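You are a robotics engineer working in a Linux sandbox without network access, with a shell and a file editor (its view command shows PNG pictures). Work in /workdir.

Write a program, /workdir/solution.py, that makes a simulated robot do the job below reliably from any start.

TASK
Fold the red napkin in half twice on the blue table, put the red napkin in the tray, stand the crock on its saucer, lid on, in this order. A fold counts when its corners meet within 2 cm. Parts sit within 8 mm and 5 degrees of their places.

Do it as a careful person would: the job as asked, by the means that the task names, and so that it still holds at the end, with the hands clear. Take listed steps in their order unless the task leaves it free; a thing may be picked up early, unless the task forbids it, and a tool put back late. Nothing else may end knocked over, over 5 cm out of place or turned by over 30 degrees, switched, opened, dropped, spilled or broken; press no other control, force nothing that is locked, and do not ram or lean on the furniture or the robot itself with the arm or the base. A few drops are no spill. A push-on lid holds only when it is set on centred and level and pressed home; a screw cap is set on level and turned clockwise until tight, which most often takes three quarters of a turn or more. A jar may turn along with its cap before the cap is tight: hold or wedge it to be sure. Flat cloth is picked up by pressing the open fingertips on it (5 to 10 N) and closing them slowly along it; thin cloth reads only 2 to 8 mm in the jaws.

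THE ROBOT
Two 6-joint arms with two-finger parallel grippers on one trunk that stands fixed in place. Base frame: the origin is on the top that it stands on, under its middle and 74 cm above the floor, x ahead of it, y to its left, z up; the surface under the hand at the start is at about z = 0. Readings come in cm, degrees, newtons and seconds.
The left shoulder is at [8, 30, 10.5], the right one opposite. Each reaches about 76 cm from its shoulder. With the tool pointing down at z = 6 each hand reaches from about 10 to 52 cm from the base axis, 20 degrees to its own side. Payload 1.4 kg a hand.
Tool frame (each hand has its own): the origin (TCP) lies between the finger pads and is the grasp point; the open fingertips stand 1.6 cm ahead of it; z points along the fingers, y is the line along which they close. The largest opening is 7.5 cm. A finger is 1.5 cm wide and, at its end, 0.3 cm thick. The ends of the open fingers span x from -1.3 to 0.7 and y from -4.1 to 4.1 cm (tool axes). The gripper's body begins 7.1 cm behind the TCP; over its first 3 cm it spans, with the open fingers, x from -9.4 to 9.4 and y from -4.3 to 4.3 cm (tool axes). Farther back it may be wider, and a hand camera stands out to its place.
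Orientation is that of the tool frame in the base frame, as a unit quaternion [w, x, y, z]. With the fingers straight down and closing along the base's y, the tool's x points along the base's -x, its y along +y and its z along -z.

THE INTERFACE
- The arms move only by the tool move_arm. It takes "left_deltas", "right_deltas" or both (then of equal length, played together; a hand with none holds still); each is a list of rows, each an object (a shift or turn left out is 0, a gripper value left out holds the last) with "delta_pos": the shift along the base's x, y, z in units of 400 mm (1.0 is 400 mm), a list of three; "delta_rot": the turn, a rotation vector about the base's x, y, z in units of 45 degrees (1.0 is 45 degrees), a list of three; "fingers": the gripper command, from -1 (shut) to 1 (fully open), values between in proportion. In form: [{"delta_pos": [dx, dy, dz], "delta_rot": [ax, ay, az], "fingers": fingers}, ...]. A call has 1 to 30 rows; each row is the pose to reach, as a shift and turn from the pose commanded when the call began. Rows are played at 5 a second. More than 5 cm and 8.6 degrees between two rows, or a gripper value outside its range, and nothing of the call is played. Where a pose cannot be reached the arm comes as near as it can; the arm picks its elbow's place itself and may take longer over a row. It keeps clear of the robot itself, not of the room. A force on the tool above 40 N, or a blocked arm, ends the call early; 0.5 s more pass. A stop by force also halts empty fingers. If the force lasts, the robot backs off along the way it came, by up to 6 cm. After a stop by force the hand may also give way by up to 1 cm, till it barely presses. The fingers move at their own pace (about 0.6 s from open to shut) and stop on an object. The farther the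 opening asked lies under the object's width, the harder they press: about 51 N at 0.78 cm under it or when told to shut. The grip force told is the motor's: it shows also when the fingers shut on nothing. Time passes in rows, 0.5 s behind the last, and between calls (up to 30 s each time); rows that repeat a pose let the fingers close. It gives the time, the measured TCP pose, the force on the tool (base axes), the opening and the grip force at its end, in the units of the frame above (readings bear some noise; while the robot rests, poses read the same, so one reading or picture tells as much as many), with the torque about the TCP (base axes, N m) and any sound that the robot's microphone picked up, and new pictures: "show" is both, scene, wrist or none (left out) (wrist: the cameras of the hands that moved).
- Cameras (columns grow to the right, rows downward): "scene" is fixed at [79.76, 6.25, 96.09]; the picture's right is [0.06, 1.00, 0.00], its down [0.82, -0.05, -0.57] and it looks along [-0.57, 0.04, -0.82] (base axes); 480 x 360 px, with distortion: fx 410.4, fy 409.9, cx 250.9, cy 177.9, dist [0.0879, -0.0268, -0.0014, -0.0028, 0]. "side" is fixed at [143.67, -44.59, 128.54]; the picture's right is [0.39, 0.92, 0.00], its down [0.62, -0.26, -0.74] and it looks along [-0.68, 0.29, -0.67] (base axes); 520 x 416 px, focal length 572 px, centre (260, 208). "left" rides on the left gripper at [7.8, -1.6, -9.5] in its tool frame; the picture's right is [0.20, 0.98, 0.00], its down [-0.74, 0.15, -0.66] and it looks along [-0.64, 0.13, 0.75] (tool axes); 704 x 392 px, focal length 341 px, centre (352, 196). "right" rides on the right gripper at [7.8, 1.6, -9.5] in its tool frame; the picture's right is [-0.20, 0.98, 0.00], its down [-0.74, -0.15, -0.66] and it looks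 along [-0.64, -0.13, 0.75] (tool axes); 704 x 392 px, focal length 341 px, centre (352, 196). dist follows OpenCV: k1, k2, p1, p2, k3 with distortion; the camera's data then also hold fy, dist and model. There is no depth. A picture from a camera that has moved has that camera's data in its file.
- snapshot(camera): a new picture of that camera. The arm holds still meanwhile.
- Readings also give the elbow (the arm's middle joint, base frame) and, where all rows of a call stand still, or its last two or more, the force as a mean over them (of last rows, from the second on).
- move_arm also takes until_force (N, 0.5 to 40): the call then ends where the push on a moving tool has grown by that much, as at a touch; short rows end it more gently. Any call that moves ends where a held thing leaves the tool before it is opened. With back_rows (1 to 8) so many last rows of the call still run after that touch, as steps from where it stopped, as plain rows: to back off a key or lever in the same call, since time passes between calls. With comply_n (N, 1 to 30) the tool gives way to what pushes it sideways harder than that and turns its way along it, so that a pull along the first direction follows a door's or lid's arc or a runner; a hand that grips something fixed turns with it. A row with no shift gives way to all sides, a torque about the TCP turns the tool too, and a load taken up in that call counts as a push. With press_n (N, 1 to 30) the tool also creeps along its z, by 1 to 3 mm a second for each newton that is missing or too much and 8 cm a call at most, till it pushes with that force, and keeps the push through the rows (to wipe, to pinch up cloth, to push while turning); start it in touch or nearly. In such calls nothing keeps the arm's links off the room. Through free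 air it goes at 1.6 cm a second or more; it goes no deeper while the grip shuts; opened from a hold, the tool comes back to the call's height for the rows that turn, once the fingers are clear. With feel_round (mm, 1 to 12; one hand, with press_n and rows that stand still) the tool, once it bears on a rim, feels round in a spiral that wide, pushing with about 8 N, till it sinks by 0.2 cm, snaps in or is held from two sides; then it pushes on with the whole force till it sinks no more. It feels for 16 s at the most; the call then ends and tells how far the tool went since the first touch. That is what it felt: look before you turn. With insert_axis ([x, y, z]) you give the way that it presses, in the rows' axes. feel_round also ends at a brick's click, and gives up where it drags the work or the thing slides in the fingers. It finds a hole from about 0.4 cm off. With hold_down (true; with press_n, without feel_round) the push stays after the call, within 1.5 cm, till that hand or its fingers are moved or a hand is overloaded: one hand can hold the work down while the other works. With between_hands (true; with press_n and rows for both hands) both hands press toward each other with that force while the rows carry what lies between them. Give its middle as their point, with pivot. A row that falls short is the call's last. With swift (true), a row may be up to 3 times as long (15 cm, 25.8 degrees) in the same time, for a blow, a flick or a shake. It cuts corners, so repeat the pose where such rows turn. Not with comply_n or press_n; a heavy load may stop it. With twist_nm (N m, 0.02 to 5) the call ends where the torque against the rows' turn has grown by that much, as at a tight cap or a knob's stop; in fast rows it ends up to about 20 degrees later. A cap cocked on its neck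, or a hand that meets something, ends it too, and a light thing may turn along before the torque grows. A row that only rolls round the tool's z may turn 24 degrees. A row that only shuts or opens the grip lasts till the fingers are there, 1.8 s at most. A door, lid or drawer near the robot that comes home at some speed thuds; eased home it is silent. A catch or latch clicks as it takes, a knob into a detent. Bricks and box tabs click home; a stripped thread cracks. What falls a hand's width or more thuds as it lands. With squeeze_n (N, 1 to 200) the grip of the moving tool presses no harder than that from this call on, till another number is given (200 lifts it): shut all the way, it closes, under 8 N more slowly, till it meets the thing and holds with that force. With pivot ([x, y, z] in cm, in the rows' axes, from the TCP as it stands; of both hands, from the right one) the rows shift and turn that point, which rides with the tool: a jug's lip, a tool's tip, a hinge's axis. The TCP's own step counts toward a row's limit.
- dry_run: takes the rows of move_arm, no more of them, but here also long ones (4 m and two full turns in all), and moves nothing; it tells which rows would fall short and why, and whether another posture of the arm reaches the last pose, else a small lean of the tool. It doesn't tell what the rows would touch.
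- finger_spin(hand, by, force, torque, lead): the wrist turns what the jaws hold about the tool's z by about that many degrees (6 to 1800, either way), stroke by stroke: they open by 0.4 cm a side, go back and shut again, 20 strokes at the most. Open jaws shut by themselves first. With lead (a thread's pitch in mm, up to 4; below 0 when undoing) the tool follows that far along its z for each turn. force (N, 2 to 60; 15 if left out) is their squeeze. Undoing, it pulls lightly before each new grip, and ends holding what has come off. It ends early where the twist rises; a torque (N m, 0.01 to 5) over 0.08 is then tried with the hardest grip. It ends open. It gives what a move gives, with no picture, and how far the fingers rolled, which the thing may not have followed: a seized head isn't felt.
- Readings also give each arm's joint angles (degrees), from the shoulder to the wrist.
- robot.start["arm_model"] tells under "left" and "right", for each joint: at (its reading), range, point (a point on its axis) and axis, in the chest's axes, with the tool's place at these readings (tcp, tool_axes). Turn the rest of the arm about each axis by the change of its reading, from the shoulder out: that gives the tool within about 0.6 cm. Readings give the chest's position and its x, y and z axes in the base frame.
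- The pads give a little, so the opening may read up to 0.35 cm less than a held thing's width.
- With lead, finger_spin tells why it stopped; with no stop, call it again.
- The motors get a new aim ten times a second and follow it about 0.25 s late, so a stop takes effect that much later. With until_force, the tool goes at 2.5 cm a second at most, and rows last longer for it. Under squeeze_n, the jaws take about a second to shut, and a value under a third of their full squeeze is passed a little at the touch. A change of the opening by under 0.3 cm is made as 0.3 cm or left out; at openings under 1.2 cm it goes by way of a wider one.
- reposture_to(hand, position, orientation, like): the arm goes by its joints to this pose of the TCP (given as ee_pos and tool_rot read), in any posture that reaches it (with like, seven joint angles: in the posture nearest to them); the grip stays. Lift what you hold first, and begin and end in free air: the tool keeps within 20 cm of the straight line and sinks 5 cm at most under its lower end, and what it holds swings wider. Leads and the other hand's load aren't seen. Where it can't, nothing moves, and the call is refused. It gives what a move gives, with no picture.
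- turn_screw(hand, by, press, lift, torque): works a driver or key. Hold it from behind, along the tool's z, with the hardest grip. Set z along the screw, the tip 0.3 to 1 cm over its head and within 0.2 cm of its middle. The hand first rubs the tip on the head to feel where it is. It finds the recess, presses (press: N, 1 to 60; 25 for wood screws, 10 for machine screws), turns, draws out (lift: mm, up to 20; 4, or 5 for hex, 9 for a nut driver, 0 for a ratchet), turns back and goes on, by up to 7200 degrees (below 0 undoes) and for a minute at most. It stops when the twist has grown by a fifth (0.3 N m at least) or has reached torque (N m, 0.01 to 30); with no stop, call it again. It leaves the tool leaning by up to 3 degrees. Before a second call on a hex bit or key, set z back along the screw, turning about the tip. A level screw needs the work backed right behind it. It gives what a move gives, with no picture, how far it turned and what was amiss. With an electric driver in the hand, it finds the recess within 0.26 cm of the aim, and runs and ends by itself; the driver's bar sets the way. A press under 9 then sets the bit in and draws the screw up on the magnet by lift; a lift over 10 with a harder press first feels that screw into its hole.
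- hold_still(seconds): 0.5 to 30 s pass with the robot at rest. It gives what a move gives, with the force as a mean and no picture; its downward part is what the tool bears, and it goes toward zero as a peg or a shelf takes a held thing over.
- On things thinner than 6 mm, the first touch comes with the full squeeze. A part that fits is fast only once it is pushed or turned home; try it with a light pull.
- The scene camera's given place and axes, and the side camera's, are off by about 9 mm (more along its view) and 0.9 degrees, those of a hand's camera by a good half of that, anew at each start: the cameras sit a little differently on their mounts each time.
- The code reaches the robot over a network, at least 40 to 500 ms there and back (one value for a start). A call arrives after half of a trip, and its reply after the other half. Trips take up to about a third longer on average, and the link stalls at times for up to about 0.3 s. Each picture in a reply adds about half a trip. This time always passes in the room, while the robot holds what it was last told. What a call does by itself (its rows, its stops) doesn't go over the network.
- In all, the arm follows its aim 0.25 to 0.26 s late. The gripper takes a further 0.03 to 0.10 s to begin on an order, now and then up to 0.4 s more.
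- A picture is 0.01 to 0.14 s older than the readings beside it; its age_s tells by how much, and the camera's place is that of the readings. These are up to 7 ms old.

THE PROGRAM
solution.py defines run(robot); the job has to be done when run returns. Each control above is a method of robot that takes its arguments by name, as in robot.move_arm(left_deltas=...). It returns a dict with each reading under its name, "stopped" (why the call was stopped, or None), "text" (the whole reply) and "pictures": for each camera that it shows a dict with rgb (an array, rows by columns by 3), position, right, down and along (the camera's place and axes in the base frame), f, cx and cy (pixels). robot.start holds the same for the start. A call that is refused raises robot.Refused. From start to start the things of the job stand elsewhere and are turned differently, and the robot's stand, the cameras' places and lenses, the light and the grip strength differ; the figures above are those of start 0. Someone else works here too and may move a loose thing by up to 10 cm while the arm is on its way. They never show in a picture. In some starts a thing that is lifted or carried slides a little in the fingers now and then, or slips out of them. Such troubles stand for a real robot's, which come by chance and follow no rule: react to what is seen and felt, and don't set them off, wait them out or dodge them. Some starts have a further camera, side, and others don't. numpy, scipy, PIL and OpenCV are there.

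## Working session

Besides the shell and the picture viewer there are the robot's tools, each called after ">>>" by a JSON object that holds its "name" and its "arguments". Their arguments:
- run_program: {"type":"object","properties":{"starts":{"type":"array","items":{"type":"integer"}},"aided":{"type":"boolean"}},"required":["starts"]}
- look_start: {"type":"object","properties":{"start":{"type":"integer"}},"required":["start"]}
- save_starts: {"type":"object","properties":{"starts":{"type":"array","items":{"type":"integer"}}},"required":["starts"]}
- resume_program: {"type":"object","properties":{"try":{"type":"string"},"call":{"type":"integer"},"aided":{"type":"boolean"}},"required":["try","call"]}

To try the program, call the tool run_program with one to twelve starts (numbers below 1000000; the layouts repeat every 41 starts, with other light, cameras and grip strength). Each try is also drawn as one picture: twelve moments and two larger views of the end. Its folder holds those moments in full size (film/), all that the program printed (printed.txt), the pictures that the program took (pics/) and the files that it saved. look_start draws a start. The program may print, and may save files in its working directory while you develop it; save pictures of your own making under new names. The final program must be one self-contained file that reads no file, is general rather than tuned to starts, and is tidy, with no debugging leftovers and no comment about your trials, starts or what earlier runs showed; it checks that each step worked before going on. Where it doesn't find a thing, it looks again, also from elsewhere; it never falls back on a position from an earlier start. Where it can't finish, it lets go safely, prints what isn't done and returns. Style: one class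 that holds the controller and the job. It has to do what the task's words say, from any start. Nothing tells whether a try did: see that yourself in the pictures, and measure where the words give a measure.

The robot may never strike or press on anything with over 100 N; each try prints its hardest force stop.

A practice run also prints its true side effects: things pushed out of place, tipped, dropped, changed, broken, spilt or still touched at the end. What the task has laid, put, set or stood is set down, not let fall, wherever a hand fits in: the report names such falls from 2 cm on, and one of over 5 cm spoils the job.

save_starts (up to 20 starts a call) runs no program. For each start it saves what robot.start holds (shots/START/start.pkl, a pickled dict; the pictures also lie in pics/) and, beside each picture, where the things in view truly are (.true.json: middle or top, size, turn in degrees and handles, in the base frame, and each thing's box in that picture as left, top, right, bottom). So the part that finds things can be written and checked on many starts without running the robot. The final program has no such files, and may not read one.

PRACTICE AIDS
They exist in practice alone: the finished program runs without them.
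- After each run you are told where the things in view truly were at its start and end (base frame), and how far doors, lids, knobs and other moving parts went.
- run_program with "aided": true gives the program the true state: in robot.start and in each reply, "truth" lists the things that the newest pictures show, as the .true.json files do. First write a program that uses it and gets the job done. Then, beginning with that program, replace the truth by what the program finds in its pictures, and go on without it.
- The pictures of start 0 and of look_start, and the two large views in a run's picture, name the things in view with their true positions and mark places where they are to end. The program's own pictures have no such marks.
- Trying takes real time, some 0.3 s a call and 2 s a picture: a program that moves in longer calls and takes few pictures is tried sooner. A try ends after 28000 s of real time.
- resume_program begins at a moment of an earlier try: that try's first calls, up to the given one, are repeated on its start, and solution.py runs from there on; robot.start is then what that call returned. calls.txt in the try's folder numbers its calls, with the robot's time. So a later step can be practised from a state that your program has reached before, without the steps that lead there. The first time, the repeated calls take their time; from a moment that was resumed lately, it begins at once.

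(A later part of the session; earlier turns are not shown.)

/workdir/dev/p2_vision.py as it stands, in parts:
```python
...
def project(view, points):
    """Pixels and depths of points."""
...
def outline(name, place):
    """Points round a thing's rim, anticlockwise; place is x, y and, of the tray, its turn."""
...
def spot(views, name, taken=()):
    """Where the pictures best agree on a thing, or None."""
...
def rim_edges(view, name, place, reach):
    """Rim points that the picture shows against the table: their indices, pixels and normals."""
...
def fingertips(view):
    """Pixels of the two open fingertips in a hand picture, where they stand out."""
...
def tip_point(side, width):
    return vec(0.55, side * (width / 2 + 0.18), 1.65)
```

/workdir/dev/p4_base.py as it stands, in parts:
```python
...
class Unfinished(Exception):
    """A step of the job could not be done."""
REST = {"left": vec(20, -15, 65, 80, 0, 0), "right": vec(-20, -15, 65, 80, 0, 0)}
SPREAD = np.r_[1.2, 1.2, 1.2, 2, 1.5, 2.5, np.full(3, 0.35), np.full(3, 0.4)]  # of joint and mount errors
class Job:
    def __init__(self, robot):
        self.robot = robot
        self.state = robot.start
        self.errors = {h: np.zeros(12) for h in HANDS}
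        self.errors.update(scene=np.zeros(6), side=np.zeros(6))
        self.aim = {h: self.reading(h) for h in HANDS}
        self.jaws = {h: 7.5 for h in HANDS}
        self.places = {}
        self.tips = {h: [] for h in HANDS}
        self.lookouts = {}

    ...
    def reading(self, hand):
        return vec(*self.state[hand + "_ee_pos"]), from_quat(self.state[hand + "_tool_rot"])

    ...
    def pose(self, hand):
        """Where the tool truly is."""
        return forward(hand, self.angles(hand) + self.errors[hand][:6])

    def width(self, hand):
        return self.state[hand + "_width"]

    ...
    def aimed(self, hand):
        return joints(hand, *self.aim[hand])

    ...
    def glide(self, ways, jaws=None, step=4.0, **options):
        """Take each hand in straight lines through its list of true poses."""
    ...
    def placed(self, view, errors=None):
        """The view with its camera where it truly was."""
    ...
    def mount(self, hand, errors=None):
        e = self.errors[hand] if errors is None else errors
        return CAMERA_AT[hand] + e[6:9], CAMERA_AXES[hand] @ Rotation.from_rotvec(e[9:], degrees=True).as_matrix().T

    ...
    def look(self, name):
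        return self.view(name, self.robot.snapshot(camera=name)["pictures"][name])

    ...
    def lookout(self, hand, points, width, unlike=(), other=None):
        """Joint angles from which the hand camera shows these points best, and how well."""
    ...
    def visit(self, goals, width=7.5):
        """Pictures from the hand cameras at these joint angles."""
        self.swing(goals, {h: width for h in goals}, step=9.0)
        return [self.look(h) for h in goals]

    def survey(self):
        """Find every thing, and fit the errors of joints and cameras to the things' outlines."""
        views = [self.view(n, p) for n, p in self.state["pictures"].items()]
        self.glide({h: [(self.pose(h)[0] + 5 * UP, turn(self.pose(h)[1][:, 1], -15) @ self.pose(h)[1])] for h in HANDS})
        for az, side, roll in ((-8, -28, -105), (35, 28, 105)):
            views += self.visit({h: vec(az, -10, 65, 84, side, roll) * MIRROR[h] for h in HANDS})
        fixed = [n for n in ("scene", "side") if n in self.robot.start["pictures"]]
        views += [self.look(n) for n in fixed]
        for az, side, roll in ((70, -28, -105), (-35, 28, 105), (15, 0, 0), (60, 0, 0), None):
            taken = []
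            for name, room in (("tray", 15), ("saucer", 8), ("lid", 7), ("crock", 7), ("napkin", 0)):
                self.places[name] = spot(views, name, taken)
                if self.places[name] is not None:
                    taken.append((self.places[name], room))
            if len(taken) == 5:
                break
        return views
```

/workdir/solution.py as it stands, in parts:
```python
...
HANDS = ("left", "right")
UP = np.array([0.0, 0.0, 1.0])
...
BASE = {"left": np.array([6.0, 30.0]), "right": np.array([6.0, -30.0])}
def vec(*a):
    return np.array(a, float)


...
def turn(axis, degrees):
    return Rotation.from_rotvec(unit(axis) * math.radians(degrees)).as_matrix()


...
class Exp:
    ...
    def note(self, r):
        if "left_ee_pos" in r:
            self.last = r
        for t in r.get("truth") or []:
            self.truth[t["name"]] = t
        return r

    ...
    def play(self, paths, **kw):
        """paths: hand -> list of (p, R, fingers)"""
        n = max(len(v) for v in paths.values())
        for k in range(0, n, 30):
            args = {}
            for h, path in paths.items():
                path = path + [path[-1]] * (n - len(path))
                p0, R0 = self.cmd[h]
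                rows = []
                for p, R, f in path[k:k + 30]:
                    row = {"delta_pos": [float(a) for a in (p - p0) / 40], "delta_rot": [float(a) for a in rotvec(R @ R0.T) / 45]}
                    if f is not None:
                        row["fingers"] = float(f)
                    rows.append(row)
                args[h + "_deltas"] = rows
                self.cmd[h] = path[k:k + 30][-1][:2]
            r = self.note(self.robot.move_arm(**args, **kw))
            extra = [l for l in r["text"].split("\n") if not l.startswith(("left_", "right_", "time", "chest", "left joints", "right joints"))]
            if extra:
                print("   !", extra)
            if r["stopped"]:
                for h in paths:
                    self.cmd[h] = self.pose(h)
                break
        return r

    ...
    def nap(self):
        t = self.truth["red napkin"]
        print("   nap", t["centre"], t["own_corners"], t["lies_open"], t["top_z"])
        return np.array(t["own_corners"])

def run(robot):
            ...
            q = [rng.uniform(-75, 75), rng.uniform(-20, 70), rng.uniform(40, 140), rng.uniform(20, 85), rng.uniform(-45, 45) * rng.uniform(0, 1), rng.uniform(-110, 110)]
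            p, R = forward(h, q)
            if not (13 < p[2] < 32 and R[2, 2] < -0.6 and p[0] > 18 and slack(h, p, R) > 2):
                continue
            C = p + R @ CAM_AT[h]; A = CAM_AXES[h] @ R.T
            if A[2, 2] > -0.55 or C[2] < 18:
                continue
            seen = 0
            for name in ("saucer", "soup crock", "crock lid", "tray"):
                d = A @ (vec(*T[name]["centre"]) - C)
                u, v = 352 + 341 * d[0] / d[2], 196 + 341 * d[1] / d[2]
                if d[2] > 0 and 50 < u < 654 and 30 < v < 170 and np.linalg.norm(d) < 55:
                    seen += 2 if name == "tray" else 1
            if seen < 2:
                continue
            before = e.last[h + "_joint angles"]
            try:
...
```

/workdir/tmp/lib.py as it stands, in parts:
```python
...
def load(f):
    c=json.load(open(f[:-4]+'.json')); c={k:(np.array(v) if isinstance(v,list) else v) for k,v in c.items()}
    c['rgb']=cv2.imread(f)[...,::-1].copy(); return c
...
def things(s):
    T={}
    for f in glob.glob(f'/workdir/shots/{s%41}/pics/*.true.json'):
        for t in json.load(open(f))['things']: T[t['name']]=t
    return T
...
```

```bash
cd /workdir; python3 - <<'E'
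s=open('/workdir/dev/p4_base.py').read()
i=s.index('    def survey(self):')
s=s[:i]+'''    def find_things(self, views):
        taken = []
        for name, room in (("tray", 15), ("saucer", 8), ("lid", 7), ("crock", 7), ("napkin", 0)):
            self.places[name] = spot(views, name, taken)
            if self.places[name] is not None:
                taken.append((self.places[name], room))
        return len(taken) == 5

    def survey(self):
        """Find every thing, and fit the errors of joints and cameras to the things' outlines."""
        views = [self.view(n, p) for n, p in self.state["pictures"].items()]
        self.glide({h: [(self.pose(h)[0] + 5 * UP, turn(self.pose(h)[1][:, 1], 15) @ self.pose(h)[1])] for h in HANDS})
        sweep = [(-10, -28, -105), (30, 28, 105), (70, -28, -105), (-30, 28, 105), (20, 0, 0), (85, 28, 105)]
        for k, (az, side, roll) in enumerate(sweep):
            views += self.visit({h: vec(az, -10, 65, 84, side, roll) * MIRROR[h] for h in HANDS})
            if k in (1, 2):
                views += [self.look(n) for n in ("scene", "side") if n in self.robot.start["pictures"]]
            if k and self.find_things(views):
                break
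        else:
            raise Unfinished("not found: " + ", ".join(n for n, p in self.places.items() if p is None))
        self.calibrate(views, (30, 14, 7))
        used = {h: [v["q"] for v in views if v["name"] == h] for h in HANDS}
        for k in range(4):
            goals = {}
            for hand in HANDS:
                near = sorted(STUFF, key=lambda n: np.linalg.norm(self.places[n][:2] - BASE[hand]))
                near = [n for n in near if np.linalg.norm(self.places[n][:2] - BASE[hand]) < 48] or near[:1]
                name = near[k % len(near)]
                goals[hand] = self.lookout(hand, outline(name, self.places[name])[::4], 7.5, used[hand][1:],
                                           goals.get(OTHER[hand], REST[OTHER[hand]]))[0]
                used[hand].append(goals[hand])
            views += self.visit(goals)
        self.calibrate(views, (14, 7, 4))
        return views

    def calibrate(self, views, reaches):
        """Least squares over the errors of arms and cameras and the places of the rigid things."""
        names = list(self.errors) + list(STUFF)
        value = lambda n: self.errors[n] if n in self.errors else self.places[n]
        ends = np.cumsum([len(value(n)) for n in names])
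        part = {n: np.arange(end - len(value(n)), end) for n, end in zip(names, ends)}
        x = np.concatenate([value(n) for n in names])
        mean, spread = x.copy(), np.full(len(x), 3.0)
        for n in self.errors:
            mean[part[n]], spread[part[n]] = 0, SPREAD if n in HANDS else 0.6
        tips = {(h, side): [] for h in HANDS for side in (-1, 1)}
        for view in views:
            if view["name"] in HANDS and view["width"] > 7.3:
                for side, uv in view.setdefault("tips", fingertips(view)).items():
                    tips[view["name"], side].append(uv)

        def tip_misfit(hand, side, uv):
            def misfit(x):
                at, axes = self.mount(hand, x[part[hand]])
                return (project(dict(HAND_LENS, at=at, axes=axes), tip_point(side, 7.5))[0] - uv) / 1.2
            return misfit, part[hand][6:], 99.0, 1.0

        def rim_misfit(view, reach):
            now = self.placed(view, x[part[view["name"]]])
            seen = {n: rim_edges(now, n, x[part[n]], reach if view["name"] in HANDS else reach / 2) for n in STUFF}
            seen = {n: s for n, s in seen.items() if len(s[0]) > 7}

            def misfit(x):
                now = self.placed(view, x[part[view["name"]]])
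                return np.concatenate([((project(now, outline(n, x[part[n]])[k])[0] - uv) * normal).sum(1)
                                       for n, (k, uv, normal) in seen.items()])
            count = sum(len(s[0]) for s in seen.values())
            noise = 1.5 if view["name"] in HANDS else 0.7
            return misfit, np.concatenate([part[n] for n in [view["name"], *seen]]), reach / 3, \\
                min(1, 10 / count) / noise ** 2 if count else 0

        for reach in reaches:
            terms = [tip_misfit(h, side, np.median(uv, axis=0)) for (h, side), uv in tips.items() if uv]
            terms += [t for t in (rim_misfit(v, reach) for v in views) if t[3]]
            slopes = [np.transpose([(f(x + 0.01 * (np.arange(len(x)) == i)) - f(x)) * 100 for i in used])
                      for f, used, _, _ in terms]
            for _ in range(6):
                H, g = np.diag(spread ** -2), (x - mean) / spread ** 2
                for (f, used, scale, weight), J in zip(terms, slopes):
                    r = f(x)
                    w = weight / (1 + (r / scale) ** 2)
                    H[np.ix_(used, used)] += J.T @ (J * w[:, None])
                    g[used] += J.T @ (w * r)
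                x = x - np.linalg.solve(H, g)
        for n in names:
            value(n)[:] = x[part[n]]
'''
s=s.replace("        self.tips = {h: [] for h in HANDS}\n","")
open('/workdir/dev/p4_base.py','w').write(s)
E
cat > dev/dev_tail.py <<'E'


import pickle, time, traceback
np.set_printoptions(precision=2, suppress=True, linewidth=200)
NAMES = {"saucer": "saucer", "lid": "crock lid", "crock": "soup crock", "tray": "tray", "napkin": "red napkin"}


class Spy:
    """Passes calls on to the robot and notes what comes back."""
    def __init__(self, robot, job):
        self._r, self._j, self.start, self.Refused = robot, job, robot.start, robot.Refused

    def __getattr__(self, name):
        def call(**kw):
            r = getattr(self._r, name)(**kw)
            self._j.note(name, kw, r)
            return r
        return call


class Dev(Job):
    def __init__(self, robot):
        self.truth, self.calls, self.shots, self.t0 = {}, 0, 0, time.time()
        self.logf = open("log.txt", "w")
        self.trace = open("trace.pkl", "wb")
        super().__init__(Spy(robot, self))
        self.calls = -1
        self.note("start", {}, robot.start)

    def note(self, name, kw, r):
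        self.calls += 1
        for t in r.get("truth") or []:
            self.truth[t["name"]] = t
        if name not in ("snapshot", "start"):
            extra = [l for l in r["text"].split("\n") if not l.startswith(("left_", "right_", "time", "chest", "left joints", "right joints"))]
            if extra:
                self.log("   !", name, extra)
            if "left_ee_pos" in r:
                pickle.dump(("move", self.calls, {h: self.aimed(h) for h in HANDS}, {k: v for k, v in r.items() if k not in ("pictures", "text")}), self.trace)

    def log(self, *a):
        print(f"[{self.calls} {self.state['time']:.0f}s]", *a, file=self.logf, flush=True)

    def view(self, name, picture):
        v = super().view(name, picture)
        pickle.dump(("view", self.calls, name, {k: x for k, x in picture.items() if k != "rgb"}, {k: x for k, x in self.state.items() if k not in ("pictures", "text")},
                     {k: x.copy() for k, x in self.errors.items()}, {k: None if x is None else np.array(x) for k, x in self.places.items()}, dict(self.truth)), self.trace)
        self.trace.flush()
        v["call"] = self.calls
        return v

    def say(self, h, tag=""):
        p, R = self.pose(h)
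        self.log(tag, h, p, "lag", self.reading(h)[0] - self.aim[h][0], "F", self.state.get(h + "_mean force", self.state[h + "_force"]), "w", self.width(h))

    def nap(self):
        t = self.truth.get("red napkin")
        if t:
            self.log("   nap", t["own_corners"], t["lies_open"], t["top_z"])
            return np.array(t["own_corners"])

    def report_places(self):
        self.log("errors", self.errors["left"], self.errors["right"])
        if self.truth:
            self.log("place err", *[f"{n} {self.places[n][:2] - self.truth[NAMES[n]]['centre'][:2]}" for n in STUFF], "yaw", self.places["tray"][2])


def run(robot):
    job = Dev(robot)
    try:
        experiment(job)
    except Exception:
        job.log(traceback.format_exc())
        print(traceback.format_exc()[-400:])
    job.log("real", round(time.time() - job.t0))
E
cat > dev/build.sh <<'E'
#!/bin/bash
# build.sh [experiment file]: without an argument the final program
cd /workdir/dev
if [ -z "$1" ]; then cat p[0-9]*.py main.py > ../solution.py; else cat p[0-9]*.py dev_tail.py "$1" > ../solution.py; fi
python3 -m py_compile ../solution.py && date
E
chmod +x dev/build.sh
cat > dev/x4.py <<'E'

def experiment(j):
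    j.survey()
    j.report_places()
E
cat > tmp/rep.py <<'E'
import json,glob,pickle,sys,os
for _f in sorted(glob.glob('/workdir/dev/p[0-9]*.py')): exec(compile(open(_f).read(),_f,'exec'))
np.set_printoptions(precision=2,suppress=True,linewidth=200)
NAMES = {"saucer": "saucer", "lid": "crock lid", "crock": "soup crock", "tray": "tray", "napkin": "red napkin"}
def things(s):
    T={}
    for f in glob.glob(f'/workdir/shots/{s}/pics/*.true.json') or glob.glob(f'/workdir/shots/{s%41}/pics/*.true.json'):
        for t in json.load(open(f))['things']: T[t['name']]=t
    return T
class FakeRobot:
    def __init__(s,start): s.start=start
def trace(run):
    out=[]
    with open(f'/workdir/runs/{run}/trace.pkl','rb') as f:
        while True:
            try: out.append(pickle.load(f))
            except Exception: return out
def replay(run,calls=None,fresh=False):
    """job, views as they were (or with zero errors when fresh)"""
    tr=[t for t in trace(run) if t[0]=='view']; j=Job(FakeRobot(tr[0][4])); V=[]
    for _,call,name,pic,state,errors,places,truth in tr:
        if calls is not None and call not in calls: continue
        j.state=state
        if not fresh: j.errors=errors; j.places=places
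        v=j.view(name,dict(pic,rgb=cv2.imread(f'/workdir/runs/{run}/pics/{call:03d}_{name}.png')[...,::-1].copy())); v['call']=call; v['truth']=truth; v['places']=places; V.append(v)
    return j,V
def montage(ims,cols,scale=1,out='/workdir/tmp/m.png'):
    ims=[cv2.resize(i,None,fx=scale,fy=scale,interpolation=cv2.INTER_AREA if scale<1 else cv2.INTER_CUBIC) for i in ims]
    H=max(i.shape[0] for i in ims);W=max(i.shape[1] for i in ims); M=np.zeros((-(-len(ims)//cols)*H,cols*W,3),np.uint8)
    for k,i in enumerate(ims): M[k//cols*H:k//cols*H+i.shape[0],k%cols*W:k%cols*W+i.shape[1]]=i if i.ndim==3 else i[...,None]
    cv2.imwrite(out,M[...,::-1])
E
cat > tmp/t.py <<'E'
exec(open('tmp/rep.py').read())
import time
for s in sorted(int(s) for s in os.listdir('shots')):
    d=pickle.load(open(f'shots/{s}/start.pkl','rb')); T=things(s); j=Job(FakeRobot(d)); t=time.time()
    V=[j.view(n,p) for n,p in d['pictures'].items()]; ok=j.find_things(V); t1=time.time()-t
    e={n:None if p is None else round(float(np.linalg.norm(p[:2]-T[NAMES[n]]['centre'][:2])),1) for n,p in j.places.items()}
    if not ok or max(e.values())>3 or s==0: print(s,e,j.places['tray'],round(t1,1))
    if s==0:
        t=time.time(); j.calibrate(V,(30,14,7)); print(time.time()-t,j.errors,j.places)
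        t=time.time(); print(j.lookout('left',outline('tray',j.places['tray'])[::4],7.5),time.time()-t)
E
python3 tmp/t.py
```

```text
0 {'tray': 0.5, 'saucer': 0.9, 'lid': 1.4, 'crock': None, 'napkin': 0.4} [38.5 45.   2. ] 0.6Traceback (most recent call last):
  File "/workdir/tmp/t.py", line 9, in <module>
    t=time.time(); j.calibrate(V,(30,14,7)); print(time.time()-t,j.errors,j.places)
                   ~~~~~~~~~~~^^^^^^^^^^^^^
  File "/workdir/dev/p4_base.py", line 244, in calibrate
    ends = np.cumsum([len(value(n)) for n in names])
                      ~~~^^^^^^^^^^
TypeError: object of type 'NoneType' has no len()
```

```bash
cd /workdir; ls; ls dev tmp; cat dev/build.sh; wc -l dev/*.py; cat dev/p1_geom.py
```

```text
dev
pics
runs
shots
solution.py
start0
tmp
dev:
a_core.py
b_exp.py
build.sh
dev_tail.py
p1_geom.py
p2_vision.py
p4_base.py
x1.py
x2.py
x3.py
x4.py

tmp:
cal.pkl
cal1.py
cal2.py
col.py
fing.py
geo.py
lib.py
m.png
mont.py
ov.py
ov0.png
ov1.png
ov2.png
ov2.py
ov3.png
reach.py
rep.py
t.py
#!/bin/bash
# build.sh [experiment file]: without an argument the final program
cd /workdir/dev
if [ -z "$1" ]; then cat p[0-9]*.py main.py > ../solution.py; else cat p[0-9]*.py dev_tail.py "$1" > ../solution.py; fi
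python3 -m py_compile ../solution.py && date
   93 dev/a_core.py
   93 dev/b_exp.py
   75 dev/dev_tail.py
  117 dev/p1_geom.py
  208 dev/p2_vision.py
  290 dev/p4_base.py
   26 dev/x1.py
   47 dev/x2.py
   35 dev/x3.py
    4 dev/x4.py
  988 total
import math
import cv2
import numpy as np
from scipy import ndimage, optimize
from scipy.spatial.transform import Rotation

HANDS = ("left", "right")
OTHER = {"left": "right", "right": "left"}
MIRROR = {"left": np.ones(6), "right": np.array([-1.0, 1, 1, 1, -1, -1])}
UP = np.array([0.0, 0.0, 1.0])
DOWN = np.diag([-1.0, 1.0, -1.0])
BASE = {"left": np.array([6.0, 30.0]), "right": np.array([6.0, -30.0])}
# Balls that cover the wrist, rail, camera and fingers (tool frame: x, y, z, radius).
GRIPPER = np.array([[-4.4, 0, -17, 5], [-4.4, 0, -10, 4.5], [-4.4, 6, -8.5, 3], [-4.4, -6, -8.5, 3],
                    [8.3, 0, -10, 3], [-2, 0, -4, 3.5], [0, 0, 0, 1.5]])
POLE = np.array([[0, 0, z, 5.0] for z in range(0, 80, 8)])


def vec(*a):
    return np.array(a, float)


def unit(v):
    v = np.asarray(v, float)
    return v / max(np.linalg.norm(v), 1e-9)


def turn(axis, degrees):
    return Rotation.from_rotvec(unit(axis) * math.radians(degrees)).as_matrix()


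def rotvec(R):
    return Rotation.from_matrix(R).as_rotvec(degrees=True)


def from_quat(q):
    return Rotation.from_quat([q[1], q[2], q[3], q[0]]).as_matrix()


def to_quat(R):
    q = Rotation.from_matrix(R).as_quat()
    return [float(q[3]), float(q[0]), float(q[1]), float(q[2])]


def heading(v):
    return math.degrees(math.atan2(v[1], v[0]))


def wrap(a, period=360.0):
    return (a + period / 2) % period - period / 2


def tool(yaw, lean=0.0, toward=None):
    """Tool frame turned by yaw about the vertical, its fingers leaning toward a heading."""
    toward = math.radians(yaw if toward is None else toward)
    return turn([math.sin(toward), -math.cos(toward), 0], lean) @ turn(UP, yaw) @ DOWN


def joints(hand, p, R):
    """Base, shoulder, elbow, wrist pitch, wrist yaw and roll angles of a tool pose, or None."""
    x, z = R[:, 0], R[:, 2]
    w = p - 4.4 * x - 16.63 * z
    az = math.atan2(w[1] - BASE[hand][1], w[0] - BASE[hand][0])
    rad, lat = vec(math.cos(az), math.sin(az), 0), vec(-math.sin(az), math.cos(az), 0)
    pitch = math.atan2(z @ rad, z[2]) % (2 * math.pi)
    r = math.hypot(*(w[:2] - BASE[hand])) - 2.0 - 7.4 * math.sin(pitch)
    h = w[2] - 10.5 - 7.4 * math.cos(pitch)
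    c = (r * r + h * h - 26.4 ** 2 - 25.22 ** 2) / (2 * 26.4 * 25.22)
    if abs(c) >= 1:
        return None
    bend = math.acos(c)
    shoulder = math.atan2(r, h) - math.atan2(25.22 * math.sin(bend), 26.4 + 25.22 * math.cos(bend))
    elbow = bend + math.radians(13.76)
    x0 = math.cos(pitch) * rad - math.sin(pitch) * UP
    roll = math.atan2(x @ np.cross(z, x0), x @ x0)
    return np.degrees([az, shoulder, elbow, pitch - shoulder - elbow, math.asin(np.clip(z @ lat, -1, 1)), roll])


def forward(hand, q):
    """Tool pose at the angles that joints() gives."""
    az, shoulder, elbow, wrist, side, roll = np.radians(q)
    rad, lat = vec(math.cos(az), math.sin(az), 0), vec(-math.sin(az), math.cos(az), 0)
    link = lambda a: math.sin(a) * rad + math.cos(a) * UP
    pitch = shoulder + elbow + wrist
    w = vec(*BASE[hand], 10.5) + 2 * rad + 26.4 * link(shoulder)
    w = w + 25.22 * link(shoulder + elbow - math.radians(13.76)) + 7.4 * link(pitch)
    z = math.cos(side) * link(pitch) + math.sin(side) * lat
    x0 = link(pitch + math.pi / 2)
    x = math.cos(roll) * x0 + math.sin(roll) * np.cross(z, x0)
    return w + 4.4 * x + 16.63 * z, np.column_stack([x, np.cross(z, x), z])


def slack(hand, p, R):
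    """Degrees between a pose and the nearest joint limit; negative when out of reach."""
    q = joints(hand, np.asarray(p, float), R)
    if q is None:
        return -99.0
    return min(140 - abs(q[0]), q[1] + 60, 112 - q[1], q[2] - 30, 170 - q[2],
               87 - abs(q[3]), 85 - abs(q[4]), 116 - abs(q[5]))


def body(hand, q):
    """The arm as balls: rows of x, y, z and radius."""
    az, shoulder, elbow = np.radians(q[:3])
    rad = vec(math.cos(az), math.sin(az), 0)
    link = lambda a: math.sin(a) * rad + math.cos(a) * UP
    s = vec(*BASE[hand], 10.5) + 2 * rad
    e = s + 26.4 * link(shoulder)
    w = e + 25.22 * link(shoulder + elbow - math.radians(13.76))
    p, R = forward(hand, q)
    arm = [s, (s + e) / 2, e, (2 * e + w) / 3, (e + 2 * w) / 3, w]
    return np.vstack([np.c_[arm, np.full(6, 5.5)], np.c_[p + GRIPPER[:, :3] @ R.T, GRIPPER[:, 3]]])


def gap(a, b):
    """Least distance between two sets of balls."""
    return (np.linalg.norm(a[:, None, :3] - b[None, :, :3], axis=2) - a[:, None, 3] - b[None, :, 3]).min()
```

```bash
cd /workdir; cat dev/p2_vision.py
```

```text
# ---------------------------------------------------------------- cameras and colours

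CAMERA_AT = {"left": vec(7.83, -1.6, -9.5), "right": vec(7.83, 1.6, -9.5)}
CAMERA_AXES = {"left": np.array([[0.203, 0.979, 0], [-0.739, 0.153, -0.656], [-0.642, 0.133, 0.755]]),
               "right": np.array([[-0.203, 0.979, 0], [-0.739, -0.153, -0.656], [-0.642, -0.133, 0.755]])}
HAND_LENS = {"f": 340.7, "fy": 340.7, "cx": 352.0, "cy": 196.0, "dist": None}
FINGER = np.array([[0.6, 0, 1.7], [0.6, 0.4, 1.7], [-0.7, 0, 1.7], [0.6, 2.9, -5.9], [0.6, 0, -7.1],
                   [0.6, 2.9, -7.1], [-7, 0, -7.1], [-7, 2.9, -7.1]])


def project(view, points):
    """Pixels and depths of points."""
    d = (np.asarray(points, float) - view["at"]) @ view["axes"].T
    depth = d[..., 2]
    x, y = d[..., 0] / np.maximum(depth, 0.5), d[..., 1] / np.maximum(depth, 0.5)
    if view["dist"] is not None:
        k1, k2, p1, p2, k3 = view["dist"]
        r2 = np.minimum(x * x + y * y, 1.5)
        k = 1 + r2 * (k1 + r2 * (k2 + r2 * k3))
        x, y = x * k + 2 * p1 * x * y + p2 * (r2 + 2 * x * x), y * k + p1 * (r2 + 2 * y * y) + 2 * p2 * x * y
    return np.stack([view["cx"] + view["f"] * x, view["cy"] + view["fy"] * y], -1), depth


def sample(image, uv, fill=0):
    uv = np.clip(np.asarray(uv, np.float32) - 0.5, -9, 9999)
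    if uv.ndim == 2:
        return sample(image, uv[None] + 0.5, fill)[0]
    return cv2.remap(image, uv[..., 0], uv[..., 1], cv2.INTER_LINEAR, borderValue=(fill,) * 4)


def plane(origin, step, shape, z):
    """Points of a level grid; rows run along x and columns along y."""
    i, j = np.indices(shape)
    return np.dstack([origin[0] + i * step, origin[1] + j * step, np.full(shape, float(z))])


def unhidden(at, axes, width, margin):
    """Pixels of a hand camera (placed in the tool frame) that the fingers leave free."""
    free = np.ones((392, 704), np.uint8)
    for side in (-1, 1):
        uv = project(dict(HAND_LENS, at=at, axes=axes), (FINGER + [0, width / 2, 0]) * [1, side, 1])[0]
        cv2.fillConvexPoly(free, cv2.convexHull(uv.astype(np.int32)), 0)
    free[335:, 150:570] = 0
    return cv2.erode(free, np.ones((2 * margin + 1,) * 2, np.uint8))


def tints(rgb):
    """Log red/green, log blue/green and log brightness, each relative to the blue table."""
    im = cv2.GaussianBlur(rgb.astype(np.float32), (0, 0), 0.6) + 4
    log = np.log(im)
    t = np.dstack([log[..., 0] - log[..., 1], log[..., 2] - log[..., 1], log[..., 1]])
    coarse = t[::3, ::3]
    blue = (coarse[..., 1] - coarse[..., 0] > 0.08) & (coarse[..., 2] > 4.0)
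    table = np.median(coarse[blue], axis=0) if blue.sum() > 200 else vec(-0.16, 0.07, 4.66)
    return t - table.astype(np.float32)


def step_up(x, lo, hi):
    return np.clip((x - lo) / (hi - lo), 0, 1)


def materials(t):
    """How much each pixel looks like each material."""
    a, b, light = t[..., 0], t[..., 1], t[..., 2]
    redness, warmth = a + 1.3 * b, a - b
    lit = step_up(light, -1.5, -1.1)
    return {"table": step_up(-warmth, -0.22, -0.12) * step_up(light, -0.9, -0.6),
            "clay": step_up(a, 0.45, 0.58) * step_up(-b, 0.28, 0.38) * step_up(-redness, -0.45, -0.3) * lit,
            "wood": step_up(-b, 0.3, 0.4) * step_up(a, 0.24, 0.3) * step_up(-a, -0.6, -0.5) * step_up(light, -0.8, -0.5),
            "cream": step_up(-b, 0.08, 0.15) * step_up(b, -0.42, -0.35) * step_up(-a, -0.36, -0.3) * step_up(light, -0.1, 0.15),
            "glaze": step_up(-b, 0.15, 0.22) * step_up(b, -0.48, -0.4) * step_up(-a, -0.42, -0.35) * lit,
            "red": step_up(redness, 0.25, 0.45) * step_up(a, 0.45, 0.6) * lit}


# ---------------------------------------------------------------- the tray and the crockery

RIMS = {"saucer": (7.0, 1.5), "lid": (5.4, 1.2), "crock": (5.3, 6.3)}  # radius and height of the outline
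TRAY = (13.0, 12.0, 2.0)  # half length, half width and height of its rim
STUFF = {"saucer": "cream", "lid": "clay", "crock": "clay", "tray": "wood"}
MAP_ORIGIN, MAP_STEP, MAP_SHAPE = (-12.0, -100.0), 0.5, (200, 400)


def outline(name, place):
    """Points round a thing's rim, anticlockwise; place is x, y and, of the tray, its turn."""
    if name in RIMS:
        r, z = RIMS[name]
        a = np.linspace(0, 2 * np.pi, 48, endpoint=False)
        return np.c_[place[0] + r * np.cos(a), place[1] + r * np.sin(a), np.full(48, z)]
    s = np.linspace(-0.85, 0.85, 16)
    one = np.ones(16)
    rim = np.vstack([np.c_[one, s], np.c_[-s, one], np.c_[-one, -s], np.c_[s, -one]]) * TRAY[:2]
    return np.c_[rim, np.full(64, TRAY[2])] @ turn(UP, place[2]).T + vec(place[0], place[1], 0)


def overhead(view, kinds, z):
    """Material maps of a picture, drawn on the level at height z; zero where it shows nothing."""
    points = plane(MAP_ORIGIN, MAP_STEP, MAP_SHAPE, z)
    uv, depth = project(view, points)
    steep = (view["at"][2] - z) / np.linalg.norm(points - view["at"], axis=2)
    seen = sample(view["free"].astype(np.float32), uv) * (depth > 3) * (steep > 0.35)
    return [(sample(view["is"][k], uv) * seen).astype(np.float32) for k in kinds]


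def band(image, inner, outer):
    r = np.hypot(*(np.indices((41, 41)) - 20.0)) * MAP_STEP
    kernel = ((r >= inner) & (r <= outer)).astype(np.float32)
    return cv2.filter2D(image, -1, kernel / kernel.sum(), borderType=cv2.BORDER_CONSTANT)


def likeness(view, name):
    """Map of how well the picture shows the thing at each place, from 0 to 1."""
    if name == "crock":
        glaze, clay, table = overhead(view, ("glaze", "clay", "table"), 6.3)
        fit = band(glaze - table - clay, 0, 4) * np.minimum(1, 2 * band(clay, 4.4, 5.8))
        return np.clip(fit, 0, 1) * np.clip(2.5 * band(table, 6.5, 8.5), 0, 1)
    if name == "napkin":
        red, table = overhead(view, ("red", "table"), 2)
        return np.clip(4 * band(red, 0, 6), 0, 1) * np.clip(1 - band(table, 0, 4), 0, 1)
    stuff, table = overhead(view, (STUFF[name], "table"), 1.5)
    if name == "tray":
        return np.clip(band(stuff - 2 * table, 0, 10), 0, 1)
    r = RIMS[name][0]
    return np.clip(band(stuff - table, 0, r - 0.5), 0, 1) * np.clip(1.3 * band(table - stuff, r + 0.8, r + 2.5), 0, 1)


def spot(views, name, taken=()):
    """Where the pictures best agree on a thing, or None."""
    maps = [likeness(v, name) for v in views]
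    xy = plane(MAP_ORIGIN, MAP_STEP, MAP_SHAPE, 0)[..., :2]
    total = cv2.GaussianBlur(sum(cv2.dilate(m, np.ones((7, 7))) ** 2 for m in maps), (0, 0), 3)
    for place, radius in taken:
        total[np.linalg.norm(xy - place[:2], axis=2) < radius] = 0
    peak = xy[np.unravel_index(total.argmax(), total.shape)]
    weight = sum(m ** 3 for m in maps) * (np.linalg.norm(xy - peak, axis=2) < (8 if name == "tray" else 4))
    if total.max() < 0.15 or weight.sum() <= 0:
        return None
    place = (xy * weight[..., None]).sum((0, 1)) / weight.sum()
    return tray_turn(views, place) if name == "tray" else place


def tray_turn(views, near):
    """The tray's middle and turn, from a rough middle."""
    evidence = sum(w - t for w, t in (overhead(v, ("wood", "table"), 1.5) for v in views))
    i, j = np.round((near - MAP_ORIGIN) / MAP_STEP).astype(int)
    patch = np.tanh(np.pad(evidence, 50)[i:i + 101, j:j + 101])
    grid = (np.indices((69, 69)) - 34.0).transpose(1, 2, 0) * MAP_STEP
    best = (-np.inf,)
    for angle in range(-90, 90, 4):
        local = np.abs(grid @ turn(UP, angle)[:2, :2])
        inside = (local[..., 0] < TRAY[0]) & (local[..., 1] < TRAY[1])
        fit = cv2.matchTemplate(patch, inside.astype(np.float32), cv2.TM_CCORR)
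        shift = np.array(np.unravel_index(fit.argmax(), fit.shape)) - 16
        best = max(best, (fit.max(), *(MAP_ORIGIN + (np.array([i, j]) + shift) * MAP_STEP), angle))
    return vec(*best[1:])


def rim_edges(view, name, place, reach):
    """Rim points that the picture shows against the table: their indices, pixels and normals."""
    rim = outline(name, place)
    uv, depth = project(view, rim)
    along = project(view, rim + 0.01 * (np.roll(rim, -1, 0) - np.roll(rim, 1, 0)))[0] - uv
    if name == "tray":
        along = project(view, rim + 0.01 * np.repeat(rim[1::16] - rim[::16], 16, axis=0))[0] - uv
    normal = np.c_[-along[:, 1], along[:, 0]] / (np.linalg.norm(along, axis=1)[:, None] + 1e-9)
    offsets = np.arange(-reach - 4, reach + 4.1, 0.5)
    line = uv[:, None] + normal[:, None] * offsets[:, None]
    warm, free = sample(view["warm"], line), sample(view["free"], line)
    stuff, table = sample(view["is"][STUFF[name]], line), sample(view["is"]["table"], line)
    inner = np.maximum(stuff[:, 2:-14], stuff[:, 5:-11])
    outer = np.maximum(table[:, 16:], warm[:, 16:] < -2)
    drop = (warm[:, 6:-10] - warm[:, 10:-6]) * (inner > 0.4) * (outer > 0.4) * free[:, 16:] * free[:, :-16]
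    rows = np.arange(len(rim))
    k = np.clip(drop.argmax(1), 1, drop.shape[1] - 2)
    a, m, b = drop[rows, k - 1], drop[rows, k], drop[rows, k + 1]
    found = uv + normal * (offsets[8 + k] + 0.5 * np.clip(0.5 * (a - b) / (a - 2 * m + b - 1e-6), -0.5, 0.5))[:, None]
    # On the near side the wall under the rim would be taken for it.
    outward = rim - vec(place[0], place[1], rim[0, 2])
    sight = view["at"] - rim
    facing = (outward * sight).sum(1) / np.linalg.norm(outward, axis=1) / sight[:, 2]
    limit = {"crock": 0.05, "tray": 0.3}.get(name, 1.5)
    good = (m > 7) & (depth > 4) & (facing < limit) & (sight[:, 2] > 0.4 * np.linalg.norm(sight, axis=1))
    return rows[good], found[good], normal[good]


def fingertips(view):
    """Pixels of the two open fingertips in a hand picture, where they stand out."""
    grey = cv2.GaussianBlur(view["rgb"].max(2), (0, 0), 0.8).astype(np.float32)
    camera = dict(HAND_LENS, at=CAMERA_AT[view["name"]], axes=CAMERA_AXES[view["name"]])
    found = {}
    for side in (-1, 1):
        u, v = project(camera, tip_point(side, view["width"]))[0].astype(int)
        patch = grey[v - 42:v + 75, u - 55:u + 55]
        dark = np.percentile(patch[-25:], 15)
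        level = min(dark + 28, (dark + np.percentile(patch[:40], 30)) / 2)
        count, labels = cv2.connectedComponents((patch < level).astype(np.uint8))
        if not labels[-1].any() or level < dark + 14:
            continue
        rows, cols = np.nonzero(labels == np.bincount(labels[-1][labels[-1] > 0]).argmax())
        top = rows.min()
        if top > 2 and (rows == top + 6).sum() < 18 and 10 < (rows == top + 25).sum() < 42:
            found[side] = vec(cols[rows < top + 3].mean() + u - 54.5, top + v - 42)
    return found


def tip_point(side, width):
    return vec(0.55, side * (width / 2 + 0.18), 1.65)
```

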